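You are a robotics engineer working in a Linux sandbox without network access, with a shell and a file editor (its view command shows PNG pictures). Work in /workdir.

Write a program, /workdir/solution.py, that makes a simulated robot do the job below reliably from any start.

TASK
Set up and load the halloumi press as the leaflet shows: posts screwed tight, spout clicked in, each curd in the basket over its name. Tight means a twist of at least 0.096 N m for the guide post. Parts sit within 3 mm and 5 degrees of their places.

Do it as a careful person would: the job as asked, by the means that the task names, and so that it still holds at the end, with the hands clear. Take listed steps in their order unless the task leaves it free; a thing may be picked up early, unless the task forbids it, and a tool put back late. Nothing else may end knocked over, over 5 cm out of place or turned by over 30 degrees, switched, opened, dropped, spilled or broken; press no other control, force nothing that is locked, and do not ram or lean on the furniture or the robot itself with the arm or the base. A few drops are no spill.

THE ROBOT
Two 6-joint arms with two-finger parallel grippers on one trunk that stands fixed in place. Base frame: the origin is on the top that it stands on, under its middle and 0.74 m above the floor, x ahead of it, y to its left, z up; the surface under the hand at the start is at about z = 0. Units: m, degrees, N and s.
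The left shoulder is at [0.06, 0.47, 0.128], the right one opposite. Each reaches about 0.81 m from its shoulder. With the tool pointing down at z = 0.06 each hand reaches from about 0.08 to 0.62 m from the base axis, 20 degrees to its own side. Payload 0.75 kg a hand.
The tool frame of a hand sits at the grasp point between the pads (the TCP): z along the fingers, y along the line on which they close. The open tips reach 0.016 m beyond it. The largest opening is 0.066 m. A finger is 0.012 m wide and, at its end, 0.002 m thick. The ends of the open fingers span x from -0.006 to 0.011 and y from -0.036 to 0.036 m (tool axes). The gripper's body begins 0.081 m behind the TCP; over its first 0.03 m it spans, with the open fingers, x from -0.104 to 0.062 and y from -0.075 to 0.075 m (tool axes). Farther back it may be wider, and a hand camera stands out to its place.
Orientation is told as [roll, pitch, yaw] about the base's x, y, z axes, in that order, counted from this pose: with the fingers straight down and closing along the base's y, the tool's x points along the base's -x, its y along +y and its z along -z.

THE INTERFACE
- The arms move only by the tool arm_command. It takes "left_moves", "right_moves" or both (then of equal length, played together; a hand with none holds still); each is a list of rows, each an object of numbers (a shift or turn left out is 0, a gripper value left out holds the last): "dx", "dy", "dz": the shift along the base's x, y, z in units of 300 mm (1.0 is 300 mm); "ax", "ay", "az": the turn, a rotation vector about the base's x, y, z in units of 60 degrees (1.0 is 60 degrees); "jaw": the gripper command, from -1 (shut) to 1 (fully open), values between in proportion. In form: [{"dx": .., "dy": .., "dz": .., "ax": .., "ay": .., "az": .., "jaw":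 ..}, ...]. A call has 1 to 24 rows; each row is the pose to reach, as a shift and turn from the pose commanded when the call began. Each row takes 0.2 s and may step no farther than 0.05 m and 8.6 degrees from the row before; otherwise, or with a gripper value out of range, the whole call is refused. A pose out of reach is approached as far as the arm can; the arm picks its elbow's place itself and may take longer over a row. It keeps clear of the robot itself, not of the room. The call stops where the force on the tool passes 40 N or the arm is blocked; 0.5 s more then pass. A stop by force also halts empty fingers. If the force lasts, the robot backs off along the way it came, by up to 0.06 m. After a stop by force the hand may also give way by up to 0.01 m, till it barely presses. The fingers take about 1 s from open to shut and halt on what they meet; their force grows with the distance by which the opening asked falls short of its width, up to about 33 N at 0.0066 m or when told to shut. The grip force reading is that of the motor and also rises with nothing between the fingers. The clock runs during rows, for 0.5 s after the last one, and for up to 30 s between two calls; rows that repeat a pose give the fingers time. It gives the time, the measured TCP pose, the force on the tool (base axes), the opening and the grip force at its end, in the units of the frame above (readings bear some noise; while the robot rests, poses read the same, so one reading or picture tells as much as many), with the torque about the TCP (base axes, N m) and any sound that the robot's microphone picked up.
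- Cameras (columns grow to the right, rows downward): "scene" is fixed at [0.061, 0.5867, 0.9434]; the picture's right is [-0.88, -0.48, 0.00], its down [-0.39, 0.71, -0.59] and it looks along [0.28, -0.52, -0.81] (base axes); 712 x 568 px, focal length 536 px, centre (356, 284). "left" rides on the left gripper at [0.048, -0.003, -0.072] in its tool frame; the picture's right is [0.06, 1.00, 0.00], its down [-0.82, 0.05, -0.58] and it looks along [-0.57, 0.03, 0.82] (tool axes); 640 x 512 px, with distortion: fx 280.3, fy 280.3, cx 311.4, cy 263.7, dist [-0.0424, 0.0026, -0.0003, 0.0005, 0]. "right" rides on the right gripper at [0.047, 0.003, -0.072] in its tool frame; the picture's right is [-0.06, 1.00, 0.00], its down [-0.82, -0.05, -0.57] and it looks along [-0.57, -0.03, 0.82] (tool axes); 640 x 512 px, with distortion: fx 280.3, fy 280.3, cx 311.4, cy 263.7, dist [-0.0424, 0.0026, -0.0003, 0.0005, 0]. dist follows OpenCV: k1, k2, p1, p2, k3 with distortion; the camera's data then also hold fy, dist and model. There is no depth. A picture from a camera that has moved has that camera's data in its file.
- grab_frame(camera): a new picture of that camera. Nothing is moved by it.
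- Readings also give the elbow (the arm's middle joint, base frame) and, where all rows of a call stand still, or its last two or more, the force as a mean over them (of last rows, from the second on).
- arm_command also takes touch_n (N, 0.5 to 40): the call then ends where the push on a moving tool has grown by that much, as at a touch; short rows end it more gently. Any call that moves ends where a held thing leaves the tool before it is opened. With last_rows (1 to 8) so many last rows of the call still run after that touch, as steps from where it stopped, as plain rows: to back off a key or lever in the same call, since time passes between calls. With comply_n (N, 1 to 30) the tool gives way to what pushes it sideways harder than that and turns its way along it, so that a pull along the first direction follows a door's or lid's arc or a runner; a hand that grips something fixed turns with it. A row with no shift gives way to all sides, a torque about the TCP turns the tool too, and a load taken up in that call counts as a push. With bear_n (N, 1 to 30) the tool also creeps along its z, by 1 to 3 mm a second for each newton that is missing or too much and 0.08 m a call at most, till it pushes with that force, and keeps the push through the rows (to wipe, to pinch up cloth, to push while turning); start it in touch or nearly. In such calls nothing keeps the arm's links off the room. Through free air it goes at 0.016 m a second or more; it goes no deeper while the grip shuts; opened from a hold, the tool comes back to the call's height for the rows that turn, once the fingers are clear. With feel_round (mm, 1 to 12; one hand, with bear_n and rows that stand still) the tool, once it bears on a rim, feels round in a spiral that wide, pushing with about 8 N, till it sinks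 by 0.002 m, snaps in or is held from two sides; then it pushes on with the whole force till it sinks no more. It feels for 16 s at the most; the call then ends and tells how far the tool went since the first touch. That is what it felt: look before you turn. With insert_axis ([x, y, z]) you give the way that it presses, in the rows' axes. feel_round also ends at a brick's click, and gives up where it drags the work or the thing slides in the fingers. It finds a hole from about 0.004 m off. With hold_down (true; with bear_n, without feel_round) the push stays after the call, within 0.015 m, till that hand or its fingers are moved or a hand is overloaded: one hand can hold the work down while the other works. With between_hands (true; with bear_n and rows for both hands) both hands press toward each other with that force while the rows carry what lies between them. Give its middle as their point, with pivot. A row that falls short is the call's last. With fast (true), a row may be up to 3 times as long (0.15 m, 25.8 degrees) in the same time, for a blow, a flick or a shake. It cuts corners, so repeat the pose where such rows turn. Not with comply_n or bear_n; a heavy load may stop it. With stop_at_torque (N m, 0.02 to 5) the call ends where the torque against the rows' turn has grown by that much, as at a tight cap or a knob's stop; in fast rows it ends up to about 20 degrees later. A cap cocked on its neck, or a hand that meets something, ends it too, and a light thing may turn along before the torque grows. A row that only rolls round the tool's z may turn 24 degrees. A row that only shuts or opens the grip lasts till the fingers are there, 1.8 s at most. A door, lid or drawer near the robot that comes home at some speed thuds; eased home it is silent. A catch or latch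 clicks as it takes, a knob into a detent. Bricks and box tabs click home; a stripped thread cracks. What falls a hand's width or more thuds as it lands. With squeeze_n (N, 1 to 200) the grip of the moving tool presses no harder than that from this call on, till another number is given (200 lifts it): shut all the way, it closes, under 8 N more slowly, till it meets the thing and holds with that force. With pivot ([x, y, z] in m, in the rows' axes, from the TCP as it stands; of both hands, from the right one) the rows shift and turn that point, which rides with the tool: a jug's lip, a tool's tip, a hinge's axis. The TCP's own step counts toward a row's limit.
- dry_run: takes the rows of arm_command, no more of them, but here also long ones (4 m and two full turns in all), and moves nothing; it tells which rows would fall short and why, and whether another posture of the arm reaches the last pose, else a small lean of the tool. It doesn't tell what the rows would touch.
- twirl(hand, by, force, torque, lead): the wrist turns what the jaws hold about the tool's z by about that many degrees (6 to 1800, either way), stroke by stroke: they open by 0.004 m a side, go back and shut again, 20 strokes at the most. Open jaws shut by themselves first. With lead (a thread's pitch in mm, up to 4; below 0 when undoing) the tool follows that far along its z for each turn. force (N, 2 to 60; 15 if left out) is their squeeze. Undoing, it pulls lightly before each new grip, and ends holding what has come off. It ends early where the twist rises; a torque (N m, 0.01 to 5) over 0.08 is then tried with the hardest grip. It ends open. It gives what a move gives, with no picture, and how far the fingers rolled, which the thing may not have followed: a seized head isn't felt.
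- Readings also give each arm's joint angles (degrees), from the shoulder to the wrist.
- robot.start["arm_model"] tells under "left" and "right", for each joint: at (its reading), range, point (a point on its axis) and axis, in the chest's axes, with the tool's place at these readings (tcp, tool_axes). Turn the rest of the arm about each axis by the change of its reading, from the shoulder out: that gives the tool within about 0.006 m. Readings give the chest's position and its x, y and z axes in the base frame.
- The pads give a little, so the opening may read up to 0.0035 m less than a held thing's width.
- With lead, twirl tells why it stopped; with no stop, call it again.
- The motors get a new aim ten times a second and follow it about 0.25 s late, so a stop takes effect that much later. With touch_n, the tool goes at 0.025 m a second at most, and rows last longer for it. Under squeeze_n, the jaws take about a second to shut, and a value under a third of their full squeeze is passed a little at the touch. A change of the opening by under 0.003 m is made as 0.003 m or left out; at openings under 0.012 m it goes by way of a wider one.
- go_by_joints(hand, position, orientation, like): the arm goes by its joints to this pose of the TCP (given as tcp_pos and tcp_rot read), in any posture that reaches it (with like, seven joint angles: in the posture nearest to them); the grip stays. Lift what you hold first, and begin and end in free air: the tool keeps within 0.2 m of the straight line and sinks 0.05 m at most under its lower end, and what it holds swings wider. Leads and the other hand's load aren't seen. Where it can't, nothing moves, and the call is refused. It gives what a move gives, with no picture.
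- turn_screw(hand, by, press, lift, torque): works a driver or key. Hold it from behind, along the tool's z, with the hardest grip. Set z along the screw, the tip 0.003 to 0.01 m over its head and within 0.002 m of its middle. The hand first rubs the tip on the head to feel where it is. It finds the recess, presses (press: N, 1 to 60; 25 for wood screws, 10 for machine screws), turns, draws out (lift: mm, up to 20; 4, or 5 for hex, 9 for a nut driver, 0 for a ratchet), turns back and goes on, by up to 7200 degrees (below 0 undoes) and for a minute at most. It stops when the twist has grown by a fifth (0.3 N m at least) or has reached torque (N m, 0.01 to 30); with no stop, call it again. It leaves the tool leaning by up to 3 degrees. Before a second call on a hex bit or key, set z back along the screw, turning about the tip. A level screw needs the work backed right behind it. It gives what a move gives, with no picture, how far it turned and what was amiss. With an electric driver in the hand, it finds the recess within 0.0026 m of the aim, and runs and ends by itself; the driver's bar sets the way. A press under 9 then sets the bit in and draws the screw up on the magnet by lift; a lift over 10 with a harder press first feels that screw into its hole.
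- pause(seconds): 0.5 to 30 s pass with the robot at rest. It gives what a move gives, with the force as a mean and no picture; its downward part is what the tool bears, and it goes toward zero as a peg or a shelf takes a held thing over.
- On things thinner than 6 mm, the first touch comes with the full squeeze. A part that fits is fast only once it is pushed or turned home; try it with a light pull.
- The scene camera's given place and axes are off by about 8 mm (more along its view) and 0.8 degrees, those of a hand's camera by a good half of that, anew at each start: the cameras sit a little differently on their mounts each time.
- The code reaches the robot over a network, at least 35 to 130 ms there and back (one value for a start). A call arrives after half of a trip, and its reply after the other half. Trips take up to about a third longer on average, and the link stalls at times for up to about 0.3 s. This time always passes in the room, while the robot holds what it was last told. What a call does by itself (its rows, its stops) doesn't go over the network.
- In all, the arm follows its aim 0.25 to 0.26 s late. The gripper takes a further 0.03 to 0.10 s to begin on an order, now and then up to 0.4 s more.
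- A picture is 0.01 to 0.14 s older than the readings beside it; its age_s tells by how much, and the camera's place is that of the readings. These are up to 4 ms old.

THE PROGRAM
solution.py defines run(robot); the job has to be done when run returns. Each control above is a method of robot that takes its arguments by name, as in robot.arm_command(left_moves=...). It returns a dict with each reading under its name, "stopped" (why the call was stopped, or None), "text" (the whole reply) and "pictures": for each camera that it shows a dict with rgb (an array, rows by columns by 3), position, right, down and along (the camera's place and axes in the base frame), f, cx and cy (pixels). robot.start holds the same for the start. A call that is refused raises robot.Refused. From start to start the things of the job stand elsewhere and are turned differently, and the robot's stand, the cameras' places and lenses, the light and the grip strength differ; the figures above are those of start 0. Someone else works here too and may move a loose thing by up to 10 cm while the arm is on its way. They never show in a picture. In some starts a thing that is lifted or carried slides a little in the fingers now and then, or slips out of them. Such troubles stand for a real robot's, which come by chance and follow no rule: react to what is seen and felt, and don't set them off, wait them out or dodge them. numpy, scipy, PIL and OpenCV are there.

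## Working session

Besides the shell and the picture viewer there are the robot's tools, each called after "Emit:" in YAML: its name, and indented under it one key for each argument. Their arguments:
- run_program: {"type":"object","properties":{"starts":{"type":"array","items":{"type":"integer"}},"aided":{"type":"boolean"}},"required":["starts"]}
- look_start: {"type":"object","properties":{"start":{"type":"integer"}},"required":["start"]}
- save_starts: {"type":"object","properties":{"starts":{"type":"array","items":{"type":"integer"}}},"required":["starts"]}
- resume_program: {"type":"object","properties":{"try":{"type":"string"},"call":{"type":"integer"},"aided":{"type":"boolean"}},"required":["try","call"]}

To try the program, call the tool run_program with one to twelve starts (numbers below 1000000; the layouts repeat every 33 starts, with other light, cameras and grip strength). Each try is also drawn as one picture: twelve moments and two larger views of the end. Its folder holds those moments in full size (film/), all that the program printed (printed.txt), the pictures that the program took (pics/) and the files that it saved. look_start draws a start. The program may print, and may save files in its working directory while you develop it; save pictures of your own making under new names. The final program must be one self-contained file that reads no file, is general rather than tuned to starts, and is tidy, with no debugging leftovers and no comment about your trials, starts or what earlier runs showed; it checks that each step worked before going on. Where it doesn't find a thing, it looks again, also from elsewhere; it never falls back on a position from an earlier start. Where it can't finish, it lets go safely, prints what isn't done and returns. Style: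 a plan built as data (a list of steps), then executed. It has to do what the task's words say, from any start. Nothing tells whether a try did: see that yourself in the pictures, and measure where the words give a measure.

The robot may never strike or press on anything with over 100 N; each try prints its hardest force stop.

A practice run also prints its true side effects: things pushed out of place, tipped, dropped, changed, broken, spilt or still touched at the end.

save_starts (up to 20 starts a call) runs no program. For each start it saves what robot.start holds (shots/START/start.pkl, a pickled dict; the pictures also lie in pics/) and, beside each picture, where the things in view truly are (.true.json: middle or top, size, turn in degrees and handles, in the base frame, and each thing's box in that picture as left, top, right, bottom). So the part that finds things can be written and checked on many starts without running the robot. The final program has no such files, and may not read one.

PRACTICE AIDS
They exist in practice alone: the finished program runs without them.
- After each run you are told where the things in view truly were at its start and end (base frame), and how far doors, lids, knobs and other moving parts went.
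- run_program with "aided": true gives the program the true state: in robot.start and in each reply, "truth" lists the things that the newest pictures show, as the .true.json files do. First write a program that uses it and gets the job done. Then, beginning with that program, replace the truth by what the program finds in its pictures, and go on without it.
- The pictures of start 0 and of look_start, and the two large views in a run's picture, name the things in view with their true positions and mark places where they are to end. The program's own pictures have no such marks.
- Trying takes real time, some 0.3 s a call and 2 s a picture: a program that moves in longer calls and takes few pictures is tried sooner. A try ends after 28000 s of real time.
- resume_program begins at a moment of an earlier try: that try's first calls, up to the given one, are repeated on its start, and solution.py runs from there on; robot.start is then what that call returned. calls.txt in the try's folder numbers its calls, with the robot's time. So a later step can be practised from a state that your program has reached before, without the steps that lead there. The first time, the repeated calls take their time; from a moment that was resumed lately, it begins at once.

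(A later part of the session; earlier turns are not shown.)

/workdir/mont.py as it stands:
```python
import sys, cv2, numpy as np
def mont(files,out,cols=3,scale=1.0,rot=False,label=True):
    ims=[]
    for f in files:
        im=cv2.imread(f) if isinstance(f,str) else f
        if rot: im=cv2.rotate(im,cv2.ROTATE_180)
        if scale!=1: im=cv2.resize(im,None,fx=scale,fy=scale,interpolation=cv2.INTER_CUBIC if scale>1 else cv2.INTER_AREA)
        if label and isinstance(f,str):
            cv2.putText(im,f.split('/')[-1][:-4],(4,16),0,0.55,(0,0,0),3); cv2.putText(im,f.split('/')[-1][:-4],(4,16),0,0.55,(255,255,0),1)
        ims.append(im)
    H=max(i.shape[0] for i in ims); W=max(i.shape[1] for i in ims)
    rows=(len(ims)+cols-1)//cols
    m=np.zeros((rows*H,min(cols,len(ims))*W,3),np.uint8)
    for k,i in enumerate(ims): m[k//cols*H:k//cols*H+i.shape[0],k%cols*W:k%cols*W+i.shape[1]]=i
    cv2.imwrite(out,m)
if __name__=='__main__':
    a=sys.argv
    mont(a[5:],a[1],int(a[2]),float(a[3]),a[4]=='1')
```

```bash
cd /workdir && cat src/c_sight.py src/d_arm.py
```

```text
# ------------------------------------------------------- pictures and fitting

OPPONENT = np.array([[0.3, 0.5, 0.2], [1.2, -1.2, 0.0], [0.5, 0.5, -1.0]], np.float32)
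TINT = np.array([[0.3, 0.5, 0.2], [1, -1, 0], [0, 1, -1]], np.float32)
NEAR_PLANE = 0.01


@dataclass(eq=False)
class Thing:
    kind: str
    pose: np.ndarray
    flavour: str = ""
    placed: bool = False
    lost: bool = False

    @property
    def shape(self):
        return SHAPES[self.kind]

    @property
    def centre(self):
        return apply(self.pose, self.shape.centre)

    @property
    def marks(self):
        """A few points spread over it."""
        return apply(self.pose, self.shape.skin[::40])

    @property
    def turns(self):
        """Whether a turn about the upright changes its look."""
        return self.kind in ("beam", "spout") or abs(self.pose[2, 2]) < 0.7

    @property
    def tipped(self):
        return bool(lean(self.pose) > 30 * DEG)


class Assembly:
    """The edges and triangles of things that move as one, in the frame of the first."""

    def __init__(self, things):
        parts = [(thing.shape, inverse(things[0].pose) @ thing.pose) for thing in things]
        self.points = np.concatenate([apply(T, shape.points) for shape, T in parts])
        self.triangles = np.concatenate([apply(T, shape.triangles) for shape, T in parts])
        self.tangents = np.concatenate([shape.tangents @ T[:3, :3].T for shape, T in parts])
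        self.normals = np.concatenate([shape.normals @ T[:3, :3].T for shape, T in parts])
        self.crease = np.concatenate([shape.crease for shape, _ in parts])
        self.rough = np.concatenate([shape.rough for shape, _ in parts])
        self.centre = things[0].shape.centre
        self.radius = norm(self.points - self.centre).max()


class View:
    """One picture of a hand's camera. Its place follows the arm's present calibration."""

    def __init__(self, arm, picture, told_pose):
        self.arm, self.told_pose, self.opening, self.rgb = arm, told_pose, arm.opening, picture["rgb"]
        self.focal = np.array([picture["f"], picture.get("fy", picture["f"])])
        self.centre = np.array([picture["cx"], picture["cy"]])
        self.dist = np.array(picture.get("dist", np.zeros(5)), float)
        self.size = np.array(self.rgb.shape[1::-1])
        self.colour = cv2.GaussianBlur(self.rgb.astype(np.float32), (0, 0), 0.6) @ OPPONENT.T
        self.locate()

    def locate(self):
        self.reading = backward(self.arm.told_shoulder, self.told_pose @ inverse(self.arm.told_mount))
        self.stand_at(self.arm.tool_at(self.reading + self.arm.offsets))

    def stand_at(self, tool):
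        self.tool, self.pose = tool, tool @ self.arm.mount
        self.eye = self.pose[:3, 3]

    def project(self, points):
        local = (points - self.eye) @ self.pose[:3, :3]
        flat = local[..., :2] / np.maximum(local[..., 2:], 1e-3)
        x, y = np.moveaxis(flat.clip(-2.2, 2.2), -1, 0)
        r = x * x + y * y
        k1, k2, p1, p2, k3 = self.dist
        gain = 1 + r * (k1 + r * (k2 + r * k3))
        return np.stack([x * gain + 2 * p1 * x * y + p2 * (r + 2 * x * x),
                         y * gain + 2 * p2 * x * y + p1 * (r + 2 * y * y)], -1) * self.focal + self.centre

    def undistort(self, pixels):
        K = np.array([[self.focal[0], 0, self.centre[0]], [0, self.focal[1], self.centre[1]], [0, 0, 1]])
        return cv2.undistortPoints(np.asarray(pixels, float).reshape(-1, 1, 2), K, self.dist)[:, 0]

    def inside(self, pixels, border=4):
        return ((pixels > border) & (pixels < self.size - 1 - border)).all(-1)

    def sample(self, pixels, image=None):
        image = self.colour if image is None else image
        return cv2.remap(image, pixels.astype(np.float32), None, cv2.INTER_LINEAR, borderMode=cv2.BORDER_REPLICATE)

    def finger_poses(self):
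        return {side: self.tool @ pose((0, side * self.opening / 2, 0)) for side in FINGERS}

    def clear_mask(self):
        """1 where the fingers don't cover the picture."""
        mask = np.ones(self.rgb.shape[:2], np.uint8)
        for side, T in self.finger_poses().items():
            for loft in FINGERS[side].lofts:
                cv2.fillConvexPoly(mask, cv2.convexHull(self.project(apply(T, loft)).astype(np.int32)), 0)
        return cv2.erode(mask, np.ones((7, 7), np.uint8))

    def shows(self, points):
        """The pixels of a grid of points, and whether each lies in the picture, clear of the fingers."""
        pixels = self.project(points)
        ahead = (points - self.eye) @ self.pose[:3, 2] > NEAR_PLANE
        return pixels, ahead & self.inside(pixels) & (self.sample(pixels, self.clear_mask()) > 0)

    def tint(self, pixels):
        """Lightness, redness and yellowness, against those of the table top."""
        return np.log(self.sample(pixels, self.rgb).astype(np.float32) + 10) @ TINT.T - self.arm.table_tint

    def hidden(self, points, bodies):
        """Which points lie behind one of the bodies, given as (shape, pose)."""
        rays = points - self.eye
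        reach = norm(rays)
        rays = rays / reach[:, None]
        hidden = np.zeros(len(points), bool)
        for shape, T in bodies:
            middle = apply(T, shape.centre) - self.eye
            along = (rays @ middle).clip(0, reach)
            near = np.flatnonzero(norm(middle - rays * along[:, None]) < shape.radius)
            if len(near):
                corners = apply(T, shape.triangles) - self.eye
                sides = np.cross(corners, np.roll(corners, -1, 1))
                volume = (sides[:, 0] * corners[:, 2]).sum(1)
                sides, volume = sides[volume < 0], volume[volume < 0]
                share = (rays[near] @ sides.reshape(-1, 3).T).reshape(len(near), -1, 3)
                hit = (share <= 0).all(2) & (share.sum(2) * (reach[near, None] - MM) < volume)
                hidden[near] |= hit.any(1)
        return hidden

    def outline(self, shape, T, others=(), most=400):
        """Indices of the shape's edge samples that this picture should show."""
        facing = np.einsum("nkd,nd->nk", shape.normals, apply(inverse(T), self.eye) - shape.points) > 0
        index = np.flatnonzero((facing[:, 0] != facing[:, 1]) | (shape.crease & facing.any(1)))
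        points = apply(T, shape.points[index])
        index = index[self.inside(self.project(points)) & ((points - self.eye) @ self.pose[:3, 2] > NEAR_PLANE)]
        index = index[::1 + len(index) // (2 * most)]
        bodies = [(shape, T), *[(FINGERS[s], F) for s, F in self.finger_poses().items()],
                  *[(other.shape, other.pose) for other in others]]
        return index[~self.hidden(apply(T, shape.points[index]), bodies)]

    def across(self, points, tangents):
        """Pixels of edge samples, the edges' normals there, and pixels moved along these per metre."""
        pixels = self.project(points)
        slopes = np.stack([self.project(points + 1e-4 * axis) - pixels for axis in np.eye(3)], -1) / 1e-4
        normals = unit(np.einsum("nkd,nd->nk", slopes, tangents))[:, ::-1] * [1, -1]
        return pixels, normals, np.einsum("nk,nkd->nd", normals, slopes)

    def edge_strength(self, pixels, normals, reach):
        """Edge contrast, in 0..1, at half-pixel steps from -reach to reach across each edge."""
        steps = np.arange(-2 * reach - 2, 2 * reach + 3) / 2
        line = pixels[:, None] + normals[:, None] * steps[:, None]
        along = normals[:, None, ::-1] * [1.2, -1.2]
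        profile = (self.sample(line - along) + self.sample(line) + self.sample(line + along)) / 3
        slope = norm(profile[:, 3:-1] - profile[:, 1:-3]) / (profile[:, 2:-2, 0] + 30)
        return slope / (slope + 0.06)

    def find_edges(self, pixels, normals, reach):
        """The offset of the nearest clear edge across each sample, and its contrast."""
        strength = self.edge_strength(pixels, normals, reach)
        left, mid, right = strength[:, :-2], strength[:, 1:-1], strength[:, 2:]
        offsets = np.arange(1 - 2 * reach, 2 * reach) / 2
        merit = ((mid >= left) & (mid > right)) * mid ** 2 * np.exp(-(offsets / reach) ** 2)
        pick = np.arange(len(pixels)), merit.argmax(1)
        fine = (left - right)[pick] / np.minimum(4 * (left - 2 * mid + right)[pick], -1e-6)
        return offsets[pick[1]] + fine.clip(-0.25, 0.25), mid[pick] * (merit[pick] > 0)


def lattice(play, radius, most=6000):
    """Evenly spaced twists from minus to plus each column of play, and the step between them at that radius."""
    sizes, step = norm(play[:3].T) + radius * norm(play[3:].T), 0.8 * MM
    while np.prod(2 * np.rint(sizes / step) + 1) > most:
        step *= 1.1
    steps = [np.arange(-n, n + 1) / max(n, 1) for n in np.rint(sizes / step)]
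    return np.stack(np.meshgrid(*steps), -1).reshape(-1, 6) @ play.T, step


def search(shape, T, views, play, others):
    """The nudge of T, within the play, that lays the most edges on edges in the pictures."""
    twists, step = lattice(play, 0.6 * shape.radius)
    scores = np.zeros(len(twists))
    for view in views:
        index = view.outline(shape, T, others, 120)
        if len(index) < 10:
            continue
        points = apply(T, shape.points[index])
        pixels, normals, slopes = view.across(points, shape.tangents[index] @ T[:3, :3].T)
        moves = twists @ np.c_[slopes, np.cross(points - T[:3, 3], slopes)].T
        reach = int(min(np.abs(moves).max(), 60)) + 2
        width = 1 + 2 * int(np.median(norm(slopes) * (step / 2 + shape.rough[index])))
        strength = cv2.blur(cv2.dilate(view.edge_strength(pixels, normals, reach), np.ones((1, width))), (width + 2, 1))
        steps = np.rint(2 * (moves + reach)).astype(int).clip(0, 4 * reach)
        scores += strength[np.arange(len(index)), steps].sum(1)
    return nudged(T, twists[scores.argmax()])


def refine(shape, T, views, prior, doubt, others):
    """Least-squares fit of the pose to the pictures' edges, starting from T.

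    The columns of doubt are the twists by which the prior pose may be off.
    Gives the pose and the share of the expected edges that were found there.
    """
    stiffness = np.linalg.inv(doubt @ doubt.T + 1e-12 * np.eye(6))
    for round_, reach in enumerate((4, 3, 2, 2)):
        if round_ % 2 == 0:
            outlines = [view.outline(shape, T, others) for view in views]
        if sum(map(len, outlines)) < 15:
            return T, 0.0
        samples = []
        for view, index in zip(views, outlines):
            if len(index):
                points = apply(T, shape.points[index])
                pixels, normals, slopes = view.across(points, shape.tangents[index] @ T[:3, :3].T)
                stray = shape.rough[index] * norm(slopes)
                samples.append((np.c_[slopes, np.cross(points - T[:3, 3], slopes)], stray,
                                *view.find_edges(pixels, normals, reach + round(np.median(stray)))))
        rows, stray, offsets, contrast = map(np.concatenate, zip(*samples))
        step, error = np.zeros(6), twist_between(T, prior)
        for _ in range(4):
            miss = offsets - rows @ step
            weight = contrast ** 2 / (1 + 4 * stray ** 2) / (1 + (miss / (0.3 * reach + 2 * stray)) ** 2) ** 2
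            step = np.linalg.solve((rows.T * weight) @ rows + stiffness,
                                   (rows.T * weight) @ offsets + stiffness @ error)
        T = nudged(T, step)
        found = float(np.mean((np.abs(miss) < np.hypot(1, 1.5 * stray)) * np.clip(contrast / 0.4, 0, 1) ** 2))
    return T, found


def best_fit(shape, T, views, doubt, plays, others):
    """The fit within the doubt round T, or one within a wider play where that comes out clearly better."""
    best = refine(shape, T, views, T, doubt, others)
    for play in plays:
        wider = refine(shape, search(shape, T, views, play, others), views, T, np.c_[doubt, play / 3], others)
        if wider[1] > best[1] + 0.04:
            best = wider
    return best


def spread_of(x=0.0, y=0.0, z=0.0, roll=0.0, pitch=0.0, yaw=0.0, axes=np.eye(3), pivot=np.zeros(3)):
    """Twists, as columns, of so many millimetres along the axes and degrees about them, round the pivot."""
    twists = np.block([[axes, np.cross(pivot, axes.T).T], [np.zeros((3, 3)), axes]])
    return twists * np.r_[np.array([x, y, z]) * MM, np.array([roll, pitch, yaw]) * DEG]


# ----------------------------------------------------------------------- arms

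WEIGHTS = 9.81 * np.array([0, 0, 0.86, 0, 0.51, 0.65])
COMPLIANCE = np.array([0, 0.17, 0.15, 0.6, 0.4, 0]) * DEG
FRICTION = np.array([0.27, 0.2, 0.25, 0.03, 0.08, 0.05]) * DEG
FRICTION_PER_SAG = 0.3
WAKE_UP = np.array([0, 0, 0, 0, 0, 0.9]) * DEG
WIDEST = 0.066
ROW_SHIFT, ROW_TURN = 0.03, 6 * DEG
PATH_ROWS = 18


def camera_pose(picture):
    return pose(picture["position"], orthonormal(np.c_[picture["right"], picture["down"], picture["along"]]))


class Arm:
    """One arm, in true angles and poses. Its moves make up for the sag and friction of its joints."""

    def __init__(self, robot, hand):
        model, chest = robot.start["arm_model"][hand], np.array(robot.start["chest position"])
        self.robot, self.hand = robot, hand
        self.shoulder = self.told_shoulder = np.round(chest + model["point"][1], 3)
        self.offsets, self.load, self.jaw, self.mounts_seen = np.zeros(6), 0.0, WIDEST, []
        self.friction, self.table_tint = FRICTION, np.zeros(3, np.float32)
        self.cargo, self.held, self.shunned, self.clicked = None, None, [], False
        self.read(robot.start)
        self.mount = self.told_mount = inverse(self.tool) @ camera_pose(robot.start["pictures"][hand])
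        self.command = self.reading + self.sag(self.reading)

    def read(self, reply):
        axes = Rotation.from_euler("xyz", reply[self.hand + "_tcp_rot"], degrees=True).as_matrix() @ tool_axes(0)
        self.reading = backward(self.told_shoulder, pose(reply[self.hand + "_tcp_pos"], axes))
        self.opening = reply[self.hand + "_gripper_width"]
        self.reply = reply
        if self.cargo:
            self.cargo.pose = self.tool @ self.held

    def hold(self, thing):
        """From now on the thing's pose rides with the tool."""
        self.cargo, self.held = thing, inverse(self.tool) @ thing.pose

    @property
    def cargo_skin(self):
        return apply(self.held, self.cargo.shape.skin[::3]) if self.cargo else np.zeros((0, 3))

    @property
    def q(self):
        return self.reading + self.offsets

    @property
    def tool(self):
        return self.tool_at(self.q)

    def tool_at(self, q):
        return forward(self.shoulder, q)[0]

    def line(self, A, B):
        """Joint angles along the straight line from A to B, or None where it leaves the arm's reach."""
        twist = twist_between(A, B)
        count = 2 + int(max(norm(twist[:3]) / 0.008, norm(twist[3:]) / (3 * DEG)))
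        path = np.array([backward(self.shoulder, nudged(A, twist * share)) for share in np.linspace(0, 1, count)])
        return path if within_limits(path[1:], 5 * DEG) and np.abs(np.diff(path, axis=0)).max() < 30 * DEG else None

    @property
    def holding(self):
        return self.jaw == 0 and self.opening > 5 * MM

    @property
    def twist(self):
        """The torque on the tool about the upright, with the joints' friction."""
        return self.reply[self.hand + "_moment"][2]

    def sag(self, q):
        """By how much the command has to lead the joints so that they bear the arm and its load."""
        T, points, axes = forward(self.shoulder, q)
        levers = np.cross(axes[:, None], np.vstack([points, T[:3, 3]]) - points[:, None])[..., 2]
        return COMPLIANCE * (np.triu(levers) @ np.r_[WEIGHTS, self.load])

    def send(self, commands, **options):
        start, rows = forward(self.shoulder, self.command)[0], []
        jump = twist_between(start, forward(self.shoulder, commands[0])[0])
        lead_in = np.linspace(self.command, commands[0], 2 + int(norm(jump[:3]) / 0.04 + norm(jump[3:]) / (8 * DEG)))
        for command in [*lead_in[1:], *commands[1:]]:
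            twist = twist_between(start, forward(self.shoulder, command)[0]) / np.repeat([0.3, 60 * DEG], 3)
            rows.append(dict(zip(("dx", "dy", "dz", "ax", "ay", "az"), twist.tolist()), jaw=2 * self.jaw / WIDEST - 1))
        try:
            self.read(self.robot.arm_command(**{self.hand + "_moves": rows}, **options))
        except self.robot.Refused as refusal:
            raise Trouble(f"a move of the {self.hand} arm was refused: {refusal}")
        self.command = commands[-1]
        self.clicked |= any(sound in self.reply["text"] for sound in ("snap", "click"))
        if self.reply["stopped"] or "out of reach" in self.reply["text"]:
            self.command = self.reading + self.sag(self.reading)
            self.balk(self.reply["stopped"] or "out of reach")

    def balk(self, reason):
        """Gives up a move. Unless that is for a lost load, later plans shun the posture."""
        if "left the tool" in reason:
            self.jaw = self.opening
        else:
            self.shunned.append(self.q)
        raise Trouble(f"the {self.hand} arm was stopped: {reason}")

    def relax(self):
        self.send([self.reading + self.sag(self.reading)] * 2)

    def drive(self, targets, free=True, relax=True):
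        """One call through the targets. After a move through free air, the miss corrects the next commands."""
        start, targets, way, commands = self.reading, targets - self.offsets, np.zeros(6), []
        for q, step in zip(targets, np.diff([start, *targets], axis=0)):
            way, sag = np.where(np.abs(step) > 0.01 * DEG, np.sign(step), way), self.sag(q)
            commands.append(q + sag + way * (self.friction + FRICTION_PER_SAG * np.abs(sag)))
        rest = targets[-1] + sag
        self.send(commands + [commands[-1] + WAKE_UP, commands[-1] - WAKE_UP, rest + WAKE_UP, rest] * relax)
        if free:
            miss, slid = (targets[-1] - self.reading).clip(-DEG, DEG), np.abs(targets[-1] - start) > DEG
            self.command = self.command - 0.4 * np.abs(way) * miss
            self.friction = np.clip(self.friction + 0.1 * slid * way * miss, 0, 3 * FRICTION)

    def follow(self, path, pace=1.0, free=True):
        """Runs along a path of joint angles, easing in and out."""
        path = np.array(path)
        tools = [self.tool_at(q) for q in path]
        twists = np.array([twist_between(a, b) for a, b in zip(tools, tools[1:])])
        rows = np.maximum(norm(twists[:, :3]) / ROW_SHIFT, norm(twists[:, 3:]) / ROW_TURN)
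        clock = np.r_[0, np.cumsum(rows / pace + 1e-6)]
        calls = int(clock[-1] / (PATH_ROWS - 3)) + 1
        span = clock[-1] / calls
        speeds = np.ones(int(span) + 1) if span < 2 else np.r_[0.3, 0.7, np.ones(int(span) - 1), 0.6, 0.25, 0.08]
        for call in range(calls):
            times = span * (call + np.cumsum(speeds) / speeds.sum())
            self.drive(np.array([np.interp(times, clock, joint) for joint in path.T]).T, free)

    def glide(self, T, pace=1.0, free=True):
        path = self.line(self.tool, T)
        if path is None:
            raise Trouble(f"the {self.hand} arm has no straight way there")
        self.follow(path, pace, free)

    def miss(self, T, tip):
        """The twist that would take the tool to T, with its shift measured at the tip, a point of the tool."""
        return twist_between(self.tool @ pose(tip), T @ pose(tip))

    def inch(self, T, tip, arc, free=True):
        """A step of a few millimetres. The wrist stands in for the sticky waist and elbow where it can."""
        tool, points, axes = forward(self.shoulder, self.q)
        weights = np.repeat([1, 0.02], 3)
        slopes, miss = np.c_[np.cross(axes, apply(tool, tip) - points), axes], self.miss(T, tip)
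        for moving in ([1, 3, 4, 5], [0, 1, 3, 4, 5], [1, 2, 3, 4, 5], [0, 1, 2, 3, 4, 5]):
            step = np.zeros(6)
            step[moving] = np.linalg.lstsq((slopes[moving] * weights).T, miss * weights, rcond=1e-3)[0]
            if norm((miss - step @ slopes)[3:]) < 0.75 * arc:
                break
        self.drive(self.q + step * [[0.6], [1]], free)

    def settle(self, T, tip, within=0.8 * MM, arc=1.2 * DEG):
        """Corrects the pose in free air till the tip is off by no more than that, or twice as much in height."""
        for attempt in range(12):
            miss, lenience = self.miss(T, tip), 1.2 ** max(attempt - 3, 0)
            off = norm(miss[:3] * [1, 1, 0.5])
            if off < within * lenience and norm(miss[3:]) < arc * lenience:
                return
            if attempt >= 3 and off > 4 * MM:
                break
            if norm(miss[:3]) > 6 * MM or norm(miss[3:]) > 3 * DEG:
                self.glide(T, 0.3)
            else:
                self.inch(T, tip, arc)
        self.relax()
        self.balk("it is held up")

    def grip(self, opening, **limit):
        self.jaw = float(np.clip(opening, 0, WIDEST))
        self.send([self.command] * 3, **limit)

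    def press(self, force):
        """Bears down where the tool stands, harder and harder, till a click has been heard."""
        q, load = self.q, self.load
        try:
            for self.load in -np.arange(10, force + 1, 5):
                if not self.clicked:
                    self.drive(q[None], free=False)
        finally:
            self.load = load

    def look(self):
        picture = self.robot.grab_frame(camera=self.hand)["pictures"][self.hand]
        told_tool = forward(self.told_shoulder, self.reading)[0]
        self.mounts_seen.append(inverse(told_tool) @ camera_pose(picture))
        return View(self, picture, camera_pose(picture))
```

```bash
cd /workdir && cat x_dev.py x_e2.py dv.py; ls runs/032_start1 | head -30
```

```text
# ---- dev harness
import pickle, os, re, time, copy, traceback
np.set_printoptions(precision=1,suppress=True,linewidth=190)
START=int(re.search(r'start(\d+)',os.getcwd()).group(1)) if 'start' in os.getcwd() else -1
RUN=os.path.basename(os.getcwd())
S6=np.repeat([1e3,1/DEG],3)
class Counted:
    def __init__(s,robot,n=0): s.__dict__.update(r=robot,n=n,start=robot.start,Refused=robot.Refused)
    def __getattr__(s,k):
        f=getattr(s.r,k)
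        def g(*a,**kw):
            s.__dict__['n']+=1; return f(*a,**kw)
        return g
ROBOT=None
def say(*a):
    with open('log.txt','a') as f: print('[%d]'%ROBOT.n,*a,file=f)
def shout(*a): say(*a); print('[%d]'%ROBOT.n,*a,flush=True)
def armstate(a): return {k:v for k,v in a.__dict__.items() if k not in('robot','reply','cargo')}
def save(shop,label=''):
    os.makedirs('/workdir/state',exist_ok=True)
    d=dict(arms=[armstate(a) for a in shop.arms],things=[dict(t.__dict__) for t in shop.things],extra=dict(names=shop.names,carried=None,busy=None),parts={PLAN.index(k):shop.things.index(v) for k,v in shop.parts.items()},seated=[PLAN.index(k) for k in shop.seated])
    pickle.dump(d,open(f'/workdir/state/{RUN}_{ROBOT.n}.pkl','wb')); say('SAVED',label)
def restore(robot,run,n):
    global ROBOT
    ROBOT=Counted(robot,n); d=pickle.load(open(f'/workdir/state/{run}_{n}.pkl','rb'))
    shop=Workshop.__new__(Workshop); shop.arms=[]; shop.__dict__.update(d['extra'])
    for s in d['arms']:
        a=Arm.__new__(Arm); a.__dict__.update(s); a.cargo=None; a.robot=ROBOT; a.read(robot.start); shop.arms.append(a)
    shop.things=[Thing(**t) for t in d['things']]; shop.parts={PLAN[k]:shop.things[v] for k,v in d['parts'].items()}
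    shop.seated={PLAN[k] for k in d['seated']}
    return shop
def fresh(robot):
    global ROBOT
    ROBOT=Counted(robot); return Workshop(ROBOT)
def overlay(v,items,name,others=()):
    P=[v.project(apply(T,s.points[v.outline(s,T,others)])) for s,T in items]
    A=np.vstack(P) if sum(map(len,P)) else np.array([[320,256.]])
    half=int(np.clip(np.ptp(A,axis=0).max()/2+35,90,256)); c=(A.min(0)+A.max(0))/2
    x0=int(np.clip(c[0]-half,0,640-2*half)); y0=int(np.clip(c[1]-half,0,512-2*half)); scale=260/half
    im=cv2.resize(v.rgb[y0:y0+2*half,x0:x0+2*half,::-1],(520,520),interpolation=cv2.INTER_CUBIC)
    for p in P:
        for u in (p-[x0,y0]+.5)*scale-.5: cv2.circle(im,(int(round(u[0]*8)),int(round(u[1]*8))),5,(255,255,0),-1,cv2.LINE_AA,3)
    os.makedirs('ov',exist_ok=True); cv2.imwrite(f'ov/{name}.jpg',cv2.rotate(im,cv2.ROTATE_180))
_look=Arm.look
def look(a):
    v=_look(a); v.call=ROBOT.n; return v
Arm.look=look
_best=best_fit
def best_fit(shape,T,views,doubt,plays,others):
    U,found=_best(shape,T,views,doubt,plays,others)
    kind=([k for k,s in SHAPES.items() if s is shape]+['board'])[0]; st=traceback.extract_stack()
    caller=[f.name for f in st[:-1] if f.name not in('refit','board_shift','<genexpr>','<listcomp>')][-1]
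    d=twist_between(T,U); A=views[0].tool[:3,:3] if caller=='fit_in_hand' else np.eye(3)
    c=shape.centre if kind!='board' else apply(inverse(T),np.mean([v.tool[:3,3] for v in views],0))
    say('   ',caller,kind,'found %.2f'%found,'moved',np.r_[(apply(U,c)-apply(T,c))@A,d[3:]@A]*S6)
    with open('fits.pkl','ab') as f: pickle.dump(dict(n=ROBOT.n,caller=caller,kind=kind,T=T,U=U,found=found,doubt=doubt,plays=plays,views=[dict(call=v.call,hand=v.arm.hand,tool=v.tool,pose=v.pose,opening=v.opening) for v in views],others=[(o.kind,o.pose) for o in others]),f)
    for i,v in enumerate(views[-2:]): overlay(v,[(shape,U)],'%04d_%s_%s%s'%(ROBOT.n,kind,caller,'_%d'%v.call if caller in('measure','find_again','locate_board') else ''),others)
    return U,found
def state(a): return 'w %.1f f %.1f F %s M %s'%(a.opening*1e3,a.reply[a.hand+'_finger_force'],np.array(a.reply[a.hand+'_wrist_force']),a.reply[a.hand+'_moment'])
_send=Arm.send
def send(a,c,**o):
    try: _send(a,c,**o)
    finally:
        for line in a.reply['text'].split('\n'):
            if line.strip() and not re.match('time:|(left|right)(_| joints allow)|chest |stops so far',line): say('   !!',line[:200])
Arm.send=send
_balk=Arm.balk
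def balk(a,reason): say('   BALK',a.hand,reason,'q',a.q/DEG,'tcp',a.tool[:3,3]*1e3,state(a)); _balk(a,reason)
Arm.balk=balk
_grip=Arm.grip
def peek(a,kind,U,label):
    v=a.look(); T,f=_best(SHAPES[kind],U,[v],spread_of(1.5,1.5,.3,.5,.5,.1),[spread_of(3,3)],[])
    say('    peek',label,kind,'%.2f'%f,twist_between(U,T)*S6,state(a)); overlay(v,[(SHAPES[kind],U)],'%04d_%s_%s'%(ROBOT.n,kind,label)); return T
_let_go=Hands.let_go
PEEK=None
def let_go(s):
    global PEEK
    a=s.busy[0]; t=a.cargo
    PEEK=(t.kind,t.pose) if t is not None and t.kind in('curd','follower') and a.holding else None
    try: _let_go(s)
    finally:
        if PEEK: peek(a,*PEEK,'away')
        PEEK=None
Hands.let_go=let_go
def grip(a,o,*s,**k):
    if PEEK: peek(a,*PEEK,'held')
    _grip(a,o,*s,**k)
    if PEEK: peek(a,*PEEK,'open')
    if o==0: say('    grip',state(a))
Arm.grip=grip
_settle=Arm.settle
def settle(a,T,tip,*r,**k):
    m0=a.miss(T,tip); n=ROBOT.n; TRACE.clear()
    try: _settle(a,T,tip,*r,**k)
    finally: say('    settle',m0[:3]*1e3,'->',a.miss(T,tip)*S6,'in',ROBOT.n-n,*(['trace',np.array(TRACE)[:,:3].ravel()*1e3] if len(TRACE)>4 else []))
Arm.settle=settle
_lower=Hands.lower
def lower(s,a,T,way,foot,end,arc):
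    n=ROBOT.n; TRACE.clear(); g=_lower(s,a,T,way,foot,end,arc); say('    lower to %.0f: %.1f'%(end*1e3,g*1e3),'lateral',np.array(TRACE)[:,:2].ravel()*1e3 if TRACE else '','z',np.array(TRACE)[:,2]*1e3 if TRACE else '','rot',a.miss(T,foot)[3:]/DEG,state(a)); return g
TRACE=[]; _inch=Arm.inch
def inch(a,T,tip,arc,free=True): _inch(a,T,tip,arc,free); TRACE.append(a.miss(T,tip))
Arm.inch=inch
Hands.lower=lower
def describe(t,leg): say(t.kind,t.flavour,t.centre*1e3,leg.arm.hand,'tilt %.0f/%.0f'%(lean(-t.pose@leg.grasp.tool)/DEG,lean(-leg.target@leg.grasp.tool)/DEG),'pinch',apply(leg.grasp.tool,leg.grasp.pinch)*1e3,'cost %.1f'%leg.cost,'->',leg.target[:3,3]*1e3,'final' if leg.final else '')
def dump(arms,views,name,**more):
    A={a.hand:armstate(a) for a in arms}
    V=[{**v.__dict__,'arm':v.arm.hand,'colour':None,'rgb':cv2.imencode('.png',v.rgb)[1]} for v in views]
    pickle.dump(dict(arms=A,views=V,**more),open(name,'wb'))
_calibrate=calibrate
def calibrate(arms,views):
    e=_calibrate(arms,views); say('calibrated %.2f'%e); dump(arms,views,'survey.pkl'); return e
_take=Hands.take
def take(s,t,leg): describe(t,leg); _take(s,t,leg)
Hands.take=take
_drive=Arm.drive
def drive(a,T,free=True,relax=True):
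    q0,c0,f0=a.q,a.command,a.friction
    _drive(a,T,free,relax)
    with open('drives.pkl','ab') as f: pickle.dump(dict(n=ROBOT.n,hand=a.hand,q0=q0,c0=c0,T=T[-2:],rows=len(T),q1=a.q,c1=a.command,f=f0,free=free,relax=relax,load=a.load,offsets=a.offsets,caller=traceback.extract_stack()[-2].name),f)
    if not relax: say('    stroke Mz %.2f'%a.twist,'w %.1f'%(a.opening*1e3),'off',a.miss(a.tool_at(T[-1]),STROKE_PINCH)[:3]*1e3)
    elif a.load<0: say('    press',a.load,a.miss(a.tool_at(T[-1]),STROKE_PINCH)*S6,state(a))
Arm.drive=drive
_merit=merit_of
def merit_of(t,found,views,others):
    m=_merit(t,found,views,others)
    if traceback.extract_stack()[-2].name=='refit': say('      merit %.2f'%m)
    return m
_measure=Workshop.measure
def measure(s,step,count):
    r=_measure(s,step,count); t=s.parts[step]; m=inverse(step.place(s.board))@t.pose
    say('    PLACE',t.kind,np.r_[apply(m,t.shape.centre)-t.shape.centre,turn_of(m[:3,:3])]*S6,'misfit %.2f'%r,'board',s.board.pose[:2,3]*1e3,'%.2f'%(heading(s.board.pose)/DEG)); return r
Workshop.measure=measure
_fit=Workshop.fit
def fit(s,step,tol):
    try: _fit(s,step,tol)
    except Trouble as e: shout('TROUBLE step',PLAN.index(step),e); raise
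Workshop.fit=fit
for _n in ('free_hands','locate_board','find_again','set_down','stand_down'):
    def _w(s,*a,_f=getattr(Workshop,_n),_n=_n):
        say('  --',_n,*[t.kind for t in a if hasattr(t,'kind')])
        try: _f(s,*a)
        except Trouble as e: shout('  FAILED',_n,e); raise
    setattr(Workshop,_n,_w)
def work(shop,steps):
    try:
        for i in steps:
            step=PLAN[i]; say('=== STEP',i,step.kind,'friction',*[np.round(a.friction/DEG,2).tolist() for a in shop.arms]); save(shop)
            shop.complete(step)
        save(shop); shout('DONE')
    except (Trouble,Defeat) as e: shout('GIVEN UP',i,e)
    finally: shop.stand_down()
# dev: full runs with truth log; in some starts the harness itself drops things on the way
import random
DROPS={1:[0,1,2,3,4,5],2:[0,2,3,4,5,6],3:[1,2,3,4,7],4:[8,10,12,13,16,17],6:[9,11,14,15,16,18]}.get(START%33,[])
STEPS=range(len(PLAN)) if not DROPS else range(4,len(PLAN)) if min(DROPS)>=8 else sorted(DROPS)
RND=random.Random(START); NOW=[None]
_go=Table.go
def go(s,arm,goal):
    if not(arm.cargo and NOW[0] in DROPS): return _go(s,arm,goal)
    DROPS.remove(NOW[0]); P=np.vstack(route(arm,goal,s.relief(arm.cargo))); arm.follow(P[:max(3,int(len(P)*RND.uniform(.2,1)))])
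    shout('DROP',arm.cargo.kind,arm.cargo.centre*1e3,'lean %.0f'%(lean(arm.cargo.pose)/DEG)); arm.grip(WIDEST); arm.balk('the held thing left the tool')
Table.go=go
_stray=find_stray
def find_stray(t,views,known,middle):
    fits=sorted(_stray(t,views,known,middle),key=lambda f:-f[1])
    for i,(f,m) in enumerate(fits[:3]):
        say('    stray',t.kind,'merit %.2f'%m,f.centre*1e3,'lean %.0f'%(lean(f.pose)/DEG))
        if i==0:
            for v in nearest_views(views,f.centre,2): overlay(v,[(f.shape,f.pose)],'%04d_%s_stray_%d'%(ROBOT.n,t.kind,v.call),known)
    dump([v.arm for v in views],views,'stray_%04d.pkl'%ROBOT.n,thing=dict(t.__dict__),known=[dict(k.__dict__) for k in known],middle=middle)
    return fits
class Logged:
    def __init__(s,r): s.__dict__.update(r=r,start=r.start,Refused=r.Refused)
    def __getattr__(s,k):
        f=getattr(s.r,k)
        def g(*a,**kw):
            out=f(*a,**kw)
            if out.get('truth'):
                with open('truth.pkl','ab') as o: pickle.dump((ROBOT.n,NOW[0],out['truth']),o)
            return out
        return g
def run(robot):
    shop=fresh(Logged(robot)); shop.survey(); shop.read_names(); say(shop.names,[(t.flavour,t.lost) for t in shop.all_of('curd')])
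    test=bool(DROPS)
    try:
        for i in STEPS:
            NOW[0]=i; say('=== STEP',i,PLAN[i].kind); save(shop)
            try: shop.complete(PLAN[i])
            except (Trouble,Defeat) as e:
                shout('GIVEN UP',i,e)
                if not test: return
                shop.stand_down()
                if i>=8: return
                for t in [t for t in shop.things if t.lost]: t.lost=False; shop.parts[PLAN[i]]=t
        NOW[0]=19; save(shop); shout('DONE')
        if not test:
            for i in (12,13,14,15,8,11,2,3): say('FINAL',i,'%.2f'%shop.measure(PLAN[i],2))
    finally: shop.stand_down()
import pickle, types, json, glob, time
from core import *
import core
np.set_printoptions(precision=2,suppress=True,linewidth=170)
def unpack(D):
    arms={}
    for h,d in D['arms'].items():
        a=Arm.__new__(Arm); a.__dict__.update(d); arms[h]=a
    views=[]
    for d in D['views']:
        v=View.__new__(View); v.__dict__.update(d); v.arm=arms[d['arm']]; v.rgb=cv2.imdecode(d['rgb'],1)
        v.colour=cv2.GaussianBlur(v.rgb.astype(np.float32),(0,0),0.6)@OPPONENT.T; v.locate(); views.append(v)
    return arms,views
def load(s):
    f=sorted(glob.glob(f'/workdir/runs/*_start{s}/survey.pkl'))[-1]
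    return unpack(pickle.load(open(f,'rb')))
def truth(s):
    out={}
    for f in glob.glob(f'/workdir/shots/{s%33}/pics/*.true.json'):
        d=json.load(open(f))
        for t in (d if isinstance(d,list) else d.get('things',d)):
            p=t['centre']; out[(t['name'],tuple(np.round(p,2)))]=t
    return list(out.values())
def overlay(v,items,scale=3,half=None,others=(),flip=True,centre=None):
    P=[v.project(apply(T,s.points[v.outline(s,T,others)])) for s,T in items]
    A=np.vstack(P) if sum(map(len,P)) else np.array([[320,256.]])
    if half is None: x0,y0,w,h=0,0,640,512
    else:
        c=(A.min(0)+A.max(0))/2 if centre is None else centre; x0=int(np.clip(c[0]-half,0,640-2*half)); y0=int(np.clip(c[1]-half,0,512-2*half)); w=h=2*half
    im=cv2.resize(v.rgb[y0:y0+h,x0:x0+w,::-1],None,fx=scale,fy=scale,interpolation=cv2.INTER_CUBIC)
    for p in P:
        for u in (p-[x0,y0]+.5)*scale-.5: cv2.circle(im,(int(round(u[0]*8)),int(round(u[1]*8))),7 if scale>1.4 else 3,(255,255,0),-1,cv2.LINE_AA,3)
    return cv2.rotate(im,cv2.ROTATE_180) if flip else im
from mont import mont
def state(run,n):
    d=pickle.load(open(f'/workdir/state/{run}_{n}.pkl','rb')); arms=[]
    for s in d['arms']:
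        a=Arm.__new__(Arm); a.__dict__.update(s); arms.append(a)
    return arms,[Thing(**t) for t in d['things']]
def pic_view(arms,f,opening=0.066):
    j=json.load(open(f.replace('.png','.json'))); a=arms[0 if 'left' in f.split('/')[-1] else 1]
    j['rgb']=np.ascontiguousarray(cv2.imread(f)[:,:,::-1]); a.opening=opening
    return View(a,j,camera_pose(j))
calls.txt
drives.pkl
film
film.png
fits.pkl
log.txt
ov
pics
printed.txt
solution.py
stray_0109.pkl
stray_0120.pkl
stray_0130.pkl
stray_0376.pkl
stray_0391.pkl
stray_0407.pkl
stray_0422.pkl
stray_0438.pkl
stray_0450.pkl
stray_0462.pkl
stray_0472.pkl
stray_0503.pkl
stray_0519.pkl
stray_0533.pkl
stray_0544.pkl
stray_0575.pkl
stray_0591.pkl
stray_0605.pkl
stray_0616.pkl
stray_0647.pkl
```

```bash
cd /workdir; ls runs | tr '\n' ' '; for f in runs/0{2,3}*_start{5,13,21}/log.txt; do echo $f; grep -n -B3 -A3 "left the tool\|isn't seen in" $f | cut -c1-200 | head -40; done 2>/dev/null | head -120
```

```text
002_start1 004_start0 005_start0 005_start1 005_start2 006_start0 007_start0 007_start32 008_start0 009_start0 010_start1 011_start1 012_start1 013_start1 013_start2 014_start0 014_start11 014_start14 014_start17 014_start20 014_start24 014_start28 014_start3 014_start32 014_start5 014_start7 014_start9 015_start0 016_start0 017_start0 018_start0 019_start0 020_start0 021_start0 022_start0 023_start0 024_start0 025_start10 025_start12 025_start13 025_start15 025_start16 025_start18 025_start19 025_start4 025_start6 025_start8 026_start0 026_start1 026_start21 026_start3 027_start0 027_start1 027_start2 027_start21 027_start3 028_start0 028_start1 028_start2 028_start21 028_start3 028_start5 029_start0 029_start1 029_start3 029_start5 030_start22 030_start23 030_start25 030_start26 030_start27 030_start29 030_start30 030_start31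 031_start11 031_start13 031_start18 031_start19 031_start21 031_start26 031_start31 031_start32 031_start5 031_start7 032_start1 032_start13 032_start18 032_start2 032_start24 032_start3 032_start4 032_start6 032_start7 runs/028_start5/log.txt
11-[69]     settle [ 0.4 -0.1 -1.4] -> [ 0.4 -0.1 -1.4  0.1 -0.1  0. ] in 0
12-[70]     grip w 17.0 f 31.6 F [ 0.2  0.9 -0.2] M [-0.04, 0.07, 0.0]
13-[72]     fit_in_hand post found 0.89 moved [ 0.1  0.4  1.  -0.1  0.7  0.1]
14:[73]    !! stopped in row 4 (right hand): the held thing left the tool; the commanded pose is now the measured one
15:[73] TROUBLE step 0 the right arm was stopped: stopped in row 4 (right hand): the held thing left the tool; the commanded pose is now the measured one
16-[73]   -- free_hands
17-[76]   -- locate_board
18-[86]     locate_board board found 0.80 moved [-0.3  0.6 -0.5  0.   0.   0.3]
runs/029_start5/log.txt
runs/02*_start13/log.txt
runs/026_start21/log.txt
runs/027_start21/log.txt
190-[412]     stroke Mz 0.15 w 14.8 off [-3.1  7.9 -1.8]
191-[413]     stroke Mz 0.36 w 9.3 off [-2.8  7.7 -1.4]
192-[414]     stroke Mz 0.50 w 5.2 off [ 6.4 -8.5 -2.1]
193:[415]    !! stopped in row 13 (right hand): the held thing left the tool; the commanded pose is now the measured one
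194:[415] TROUBLE step 1 post the right arm was stopped: stopped in row 13 (right hand): the held thing left the tool; the commanded pose is now the measured one
195-[415] TROUBLE step 1 post the right arm has no clear way
196-[415] TROUBLE step 1 post the right arm has no clear way
runs/028_start21/log.txt
544-[1063]     fit_in_hand curd found 0.88 moved [ 0.5  0.5  0.4 -0.3 -0.3  0.2]
545-[1069]     fit_in_hand curd found 0.49 moved [ 3.   0.3 -4.8 -0.2  6.4  0.3]
546-[1069]     fit_in_hand curd found 0.33 moved [ 1.1  0.4 -0.  -0.1  0.6  0.1]
547:[1069] TROUBLE step 8 the curd isn't seen in the fingers
548-[1069]   -- free_hands
549-[1075]     fit_in_hand curd found 0.52 moved [ 1.   0.1 -3.2 -0.1  9.2  0.1]
550-[1075]     fit_in_hand curd found 0.60 moved [ 1.1  0.5 -1.6 -0.4  6.1  0.4]
--
837-[1681]       merit 1.02
838-[1682]     settle [ 0.4  0.6 -0.9] -> [ 0.4  0.6 -0.9 -0.2 -0.2  0. ] in 0
839-[1683]     grip w 49.6 f 32.6 F [ 1.3 -0.9  0.6] M [-0.06, -0.05, 0.01]
840:[1684]    !! stopped in row 10 (left hand): the held thing left the tool; the commanded pose is now the measured one
841:[1684] TROUBLE step 17 the left arm was stopped: stopped in row 10 (left hand): the held thing left the tool; the commanded pose is now the measured one
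842-[1684]   -- free_hands
843-[1687]   -- locate_board
844-[1698]     locate_board board found 0.62 moved [-0.8 -0.6  3.3 -0.  -0.   0.1]
runs/031_start5/log.txt
103-[213]     stroke Mz 0.19 w 15.8 off [-0.5  4.9 -0.4]
104-[214]     stroke Mz 0.11 w 11.5 off [ 1.9  4.7 -0.7]
105-[215]     stroke Mz 0.22 w 9.1 off [-4.1 -3.1 -0.4]
106:[216]    BALK left stopped in row 6 (left hand): the held thing left the tool; the commanded pose is now the measured one q [-35.9  32.8  50.4   0.1  97.8   1.1] tcp [470.7 172.9 182.2] w 0.0 f 24
107:[216]    !! stopped in row 6 (left hand): the held thing left the tool; the commanded pose is now the measured one
108:[216] TROUBLE step 0 the left arm was stopped: stopped in row 6 (left hand): the held thing left the tool; the commanded pose is now the measured one
109-[216]   -- free_hands
110-[219]   -- locate_board
111-[232]     locate_board board found 0.47 moved [ 4.6 -0.3  0.1  0.  -0.  -6.8]
--
440-[798]       merit 0.99
441-[800]     settle [-0.8 -1.3 -1.6] -> [-0.1  0.7 -1.5  0.4 -0.2 -0.1] in 1
442-[801]     grip w 47.8 f 2.6 F [ 0.  -3.7 -0.4] M [-0.04, 0.08, 0.06]
443:[802]    BALK left stopped in row 10 (left hand): the held thing left the tool; the commanded pose is now the measured one q [-81.9  37.9  67.8 -25.3  50.4  50.5] tcp [  80.  -138.2   76.7] w 32.0
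444:[802]    !! stopped in row 10 (left hand): the held thing left the tool; the commanded pose is now the measured one
445:[802] TROUBLE step 9 the left arm was stopped: stopped in row 10 (left hand): the held thing left the tool; the commanded pose is now the measured one
446-[802]   -- free_hands
447-[802]   -- set_down curd
448-[804]     fit_in_hand curd found 0.07 moved [-0.5  0.   0.1  0.  -0.  -0. ]
449:[804]    BALK left the curd isn't seen in its fingers q [-81.8  38.8  68.8 -25.8  49.1  51. ] tcp [  80.6 -137.2   63.5] w 0.0 f 4.8 F [-0.8  1.6 -1.7] M [-0.1, -0.02, -0.04]
450-[804]   FAILED set_down the curd can't be set down
451-[804]   FAILED free_hands the curd can't be set down
452-[804]   -- free_hands
--
759-[1454]     settle [ 0.7 -0.5 -0.9] -> [ 0.7 -0.5 -0.9 -0.1 -0.1  0.1] in 0
760-[1455]     grip w 11.2 f 30.9 F [0.  0.  1.1] M [0.01, 0.0, -0.1]
761-[1457]     fit_in_hand beam found 0.89 moved [ 1.5  0.6  0.2 -0.1  0.3  0.6]
762:[1458]    BALK left stopped in row 6 (left hand): the held thing left the tool; the commanded pose is now the measured one q [-87.5   2.  105.1  33.5  58.7 -73. ] tcp [171.8  60.  169.4] w 0.0 f 2
763:[1458]    !! stopped in row 6 (left hand): the held thing left the tool; the commanded pose is now the measured one
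764:[1458] TROUBLE step 16 the left arm was stopped: stopped in row 6 (left hand): the held thing left the tool; the commanded pose is now the measured one
765-[1458]   -- free_hands
766-[1461]   -- locate_board
767-[1473]     locate_board board found 0.80 moved [ 0.2  0.5  0.7 -0.  -0.  -0. ]
runs/031_start13/log.txt
244-[441]     settle [-1.4  0.5 -2.3] -> [ 0.3  0.3 -0.7 -0.  -0.4  0. ] in 1
245-[442]     grip w 49.2 f 8.1 F [ 1.6 -7.1 -0.1] M [0.09, 0.02, 0.02]
246-[444]     fit_in_hand cup found 0.99 moved [-0.2  0.2 -0.2  0.  -0.1  0. ]
247:[445]    BALK left stopped in row 7 (left hand): the held thing left the tool; the commanded pose is now the measured one q [-69.9  28.7  49.8   7.6 100.5  96.1] tcp [253.9  15.6 221.4] w 20.3 f 0
248:[445]    !! stopped in row 7 (left hand): the held thing left the tool; the commanded pose is now the measured one
249:[445] TROUBLE step 2 the left arm was stopped: stopped in row 7 (left hand): the held thing left the tool; the commanded pose is now the measured one
250-[445]   -- free_hands
251-[445]   -- set_down cup
252-[447]     fit_in_hand cup found 0.18 moved [ 1.  -0.   8.  -0.  31.9 -0. ]
253:[447]    BALK left the cup isn't seen in its fingers q [-69.9  37.6  65.7   8.3  76.6  93.5] tcp [266.4 -11.4  60.4] w 0.0 f 2.7 F [-1.   1.3 -0.9] M [0.13, 0.01, -0.05]
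254-[447]   FAILED set_down the cup can't be set down
255-[447]   FAILED free_hands the cup can't be set down
256-[447]   -- free_hands
runs/032_start13/log.txt
runs/031_start21/log.txt
241-[423]     settle [ 0.1  0.9 -3.2] -> [ 0.4 -0.5  0.3 -0.3 -0.1  0.1] in 1
242-[424]     grip w 22.9 f 32.7 F [-0.8 -0.2  0.2] M [-0.05, -0.1, 0.04]
243-[426]     fit_in_hand spout found 0.92 moved [-0.2  0.4 -0.8  0.  -0.1  0.3]
244:[427]    BALK left stopped in row 5 (left hand): the held thing left the tool; the commanded pose is now the measured one q [-59.8  27.2  77.    0.1  75.6   6.3] tcp [302.8  54.   91.6] w 0.0 f 24
245:[427]    !! stopped in row 5 (left hand): the held thing left the tool; the commanded pose is now the measured one
246:[427] TROUBLE step 3 the left arm was stopped: stopped in row 5 (left hand): the held thing left the tool; the commanded pose is now the measured one
247-[427]   -- free_hands
248-[430]   -- locate_board
249-[438]     locate_board board found 0.80 moved [-1.  -0.6  0.4 -0.1 -0.  -0.2]
--
664-[1269]     settle [ 0.4  1.4 -0.8] -> [ 0.1  0.  -0.2 -0.1 -0.3  0.1] in 2
665-[1270]     grip w 11.0 f 32.4 F [0.5 0.  0.6] M [0.21, 0.09, 0.02]
666-[1272]     fit_in_hand beam found 0.53 moved [12.4  0.4 15.5  0.   7.3  0.4]
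667:[1272]    BALK right the beam isn't seen in its fingers q [ 80.5   6.6 120.4 -41.1  47.5  93.6] tcp [ 217.1 -116.6   66.3] w 11.0 f 32.4 F [-1.3  1.2 -2.5] M [-0.04, -0.05, -0.09]
668:[1272] TROUBLE step 16 the right arm was stopped: the beam isn't seen in its fingers
669-[1272]   -- free_hands
670-[1272]   -- set_down beam
671-[1274]     fit_in_hand beam found 0.58 moved [13.   0.5 16.6 -0.3  8.4  0.1]
```

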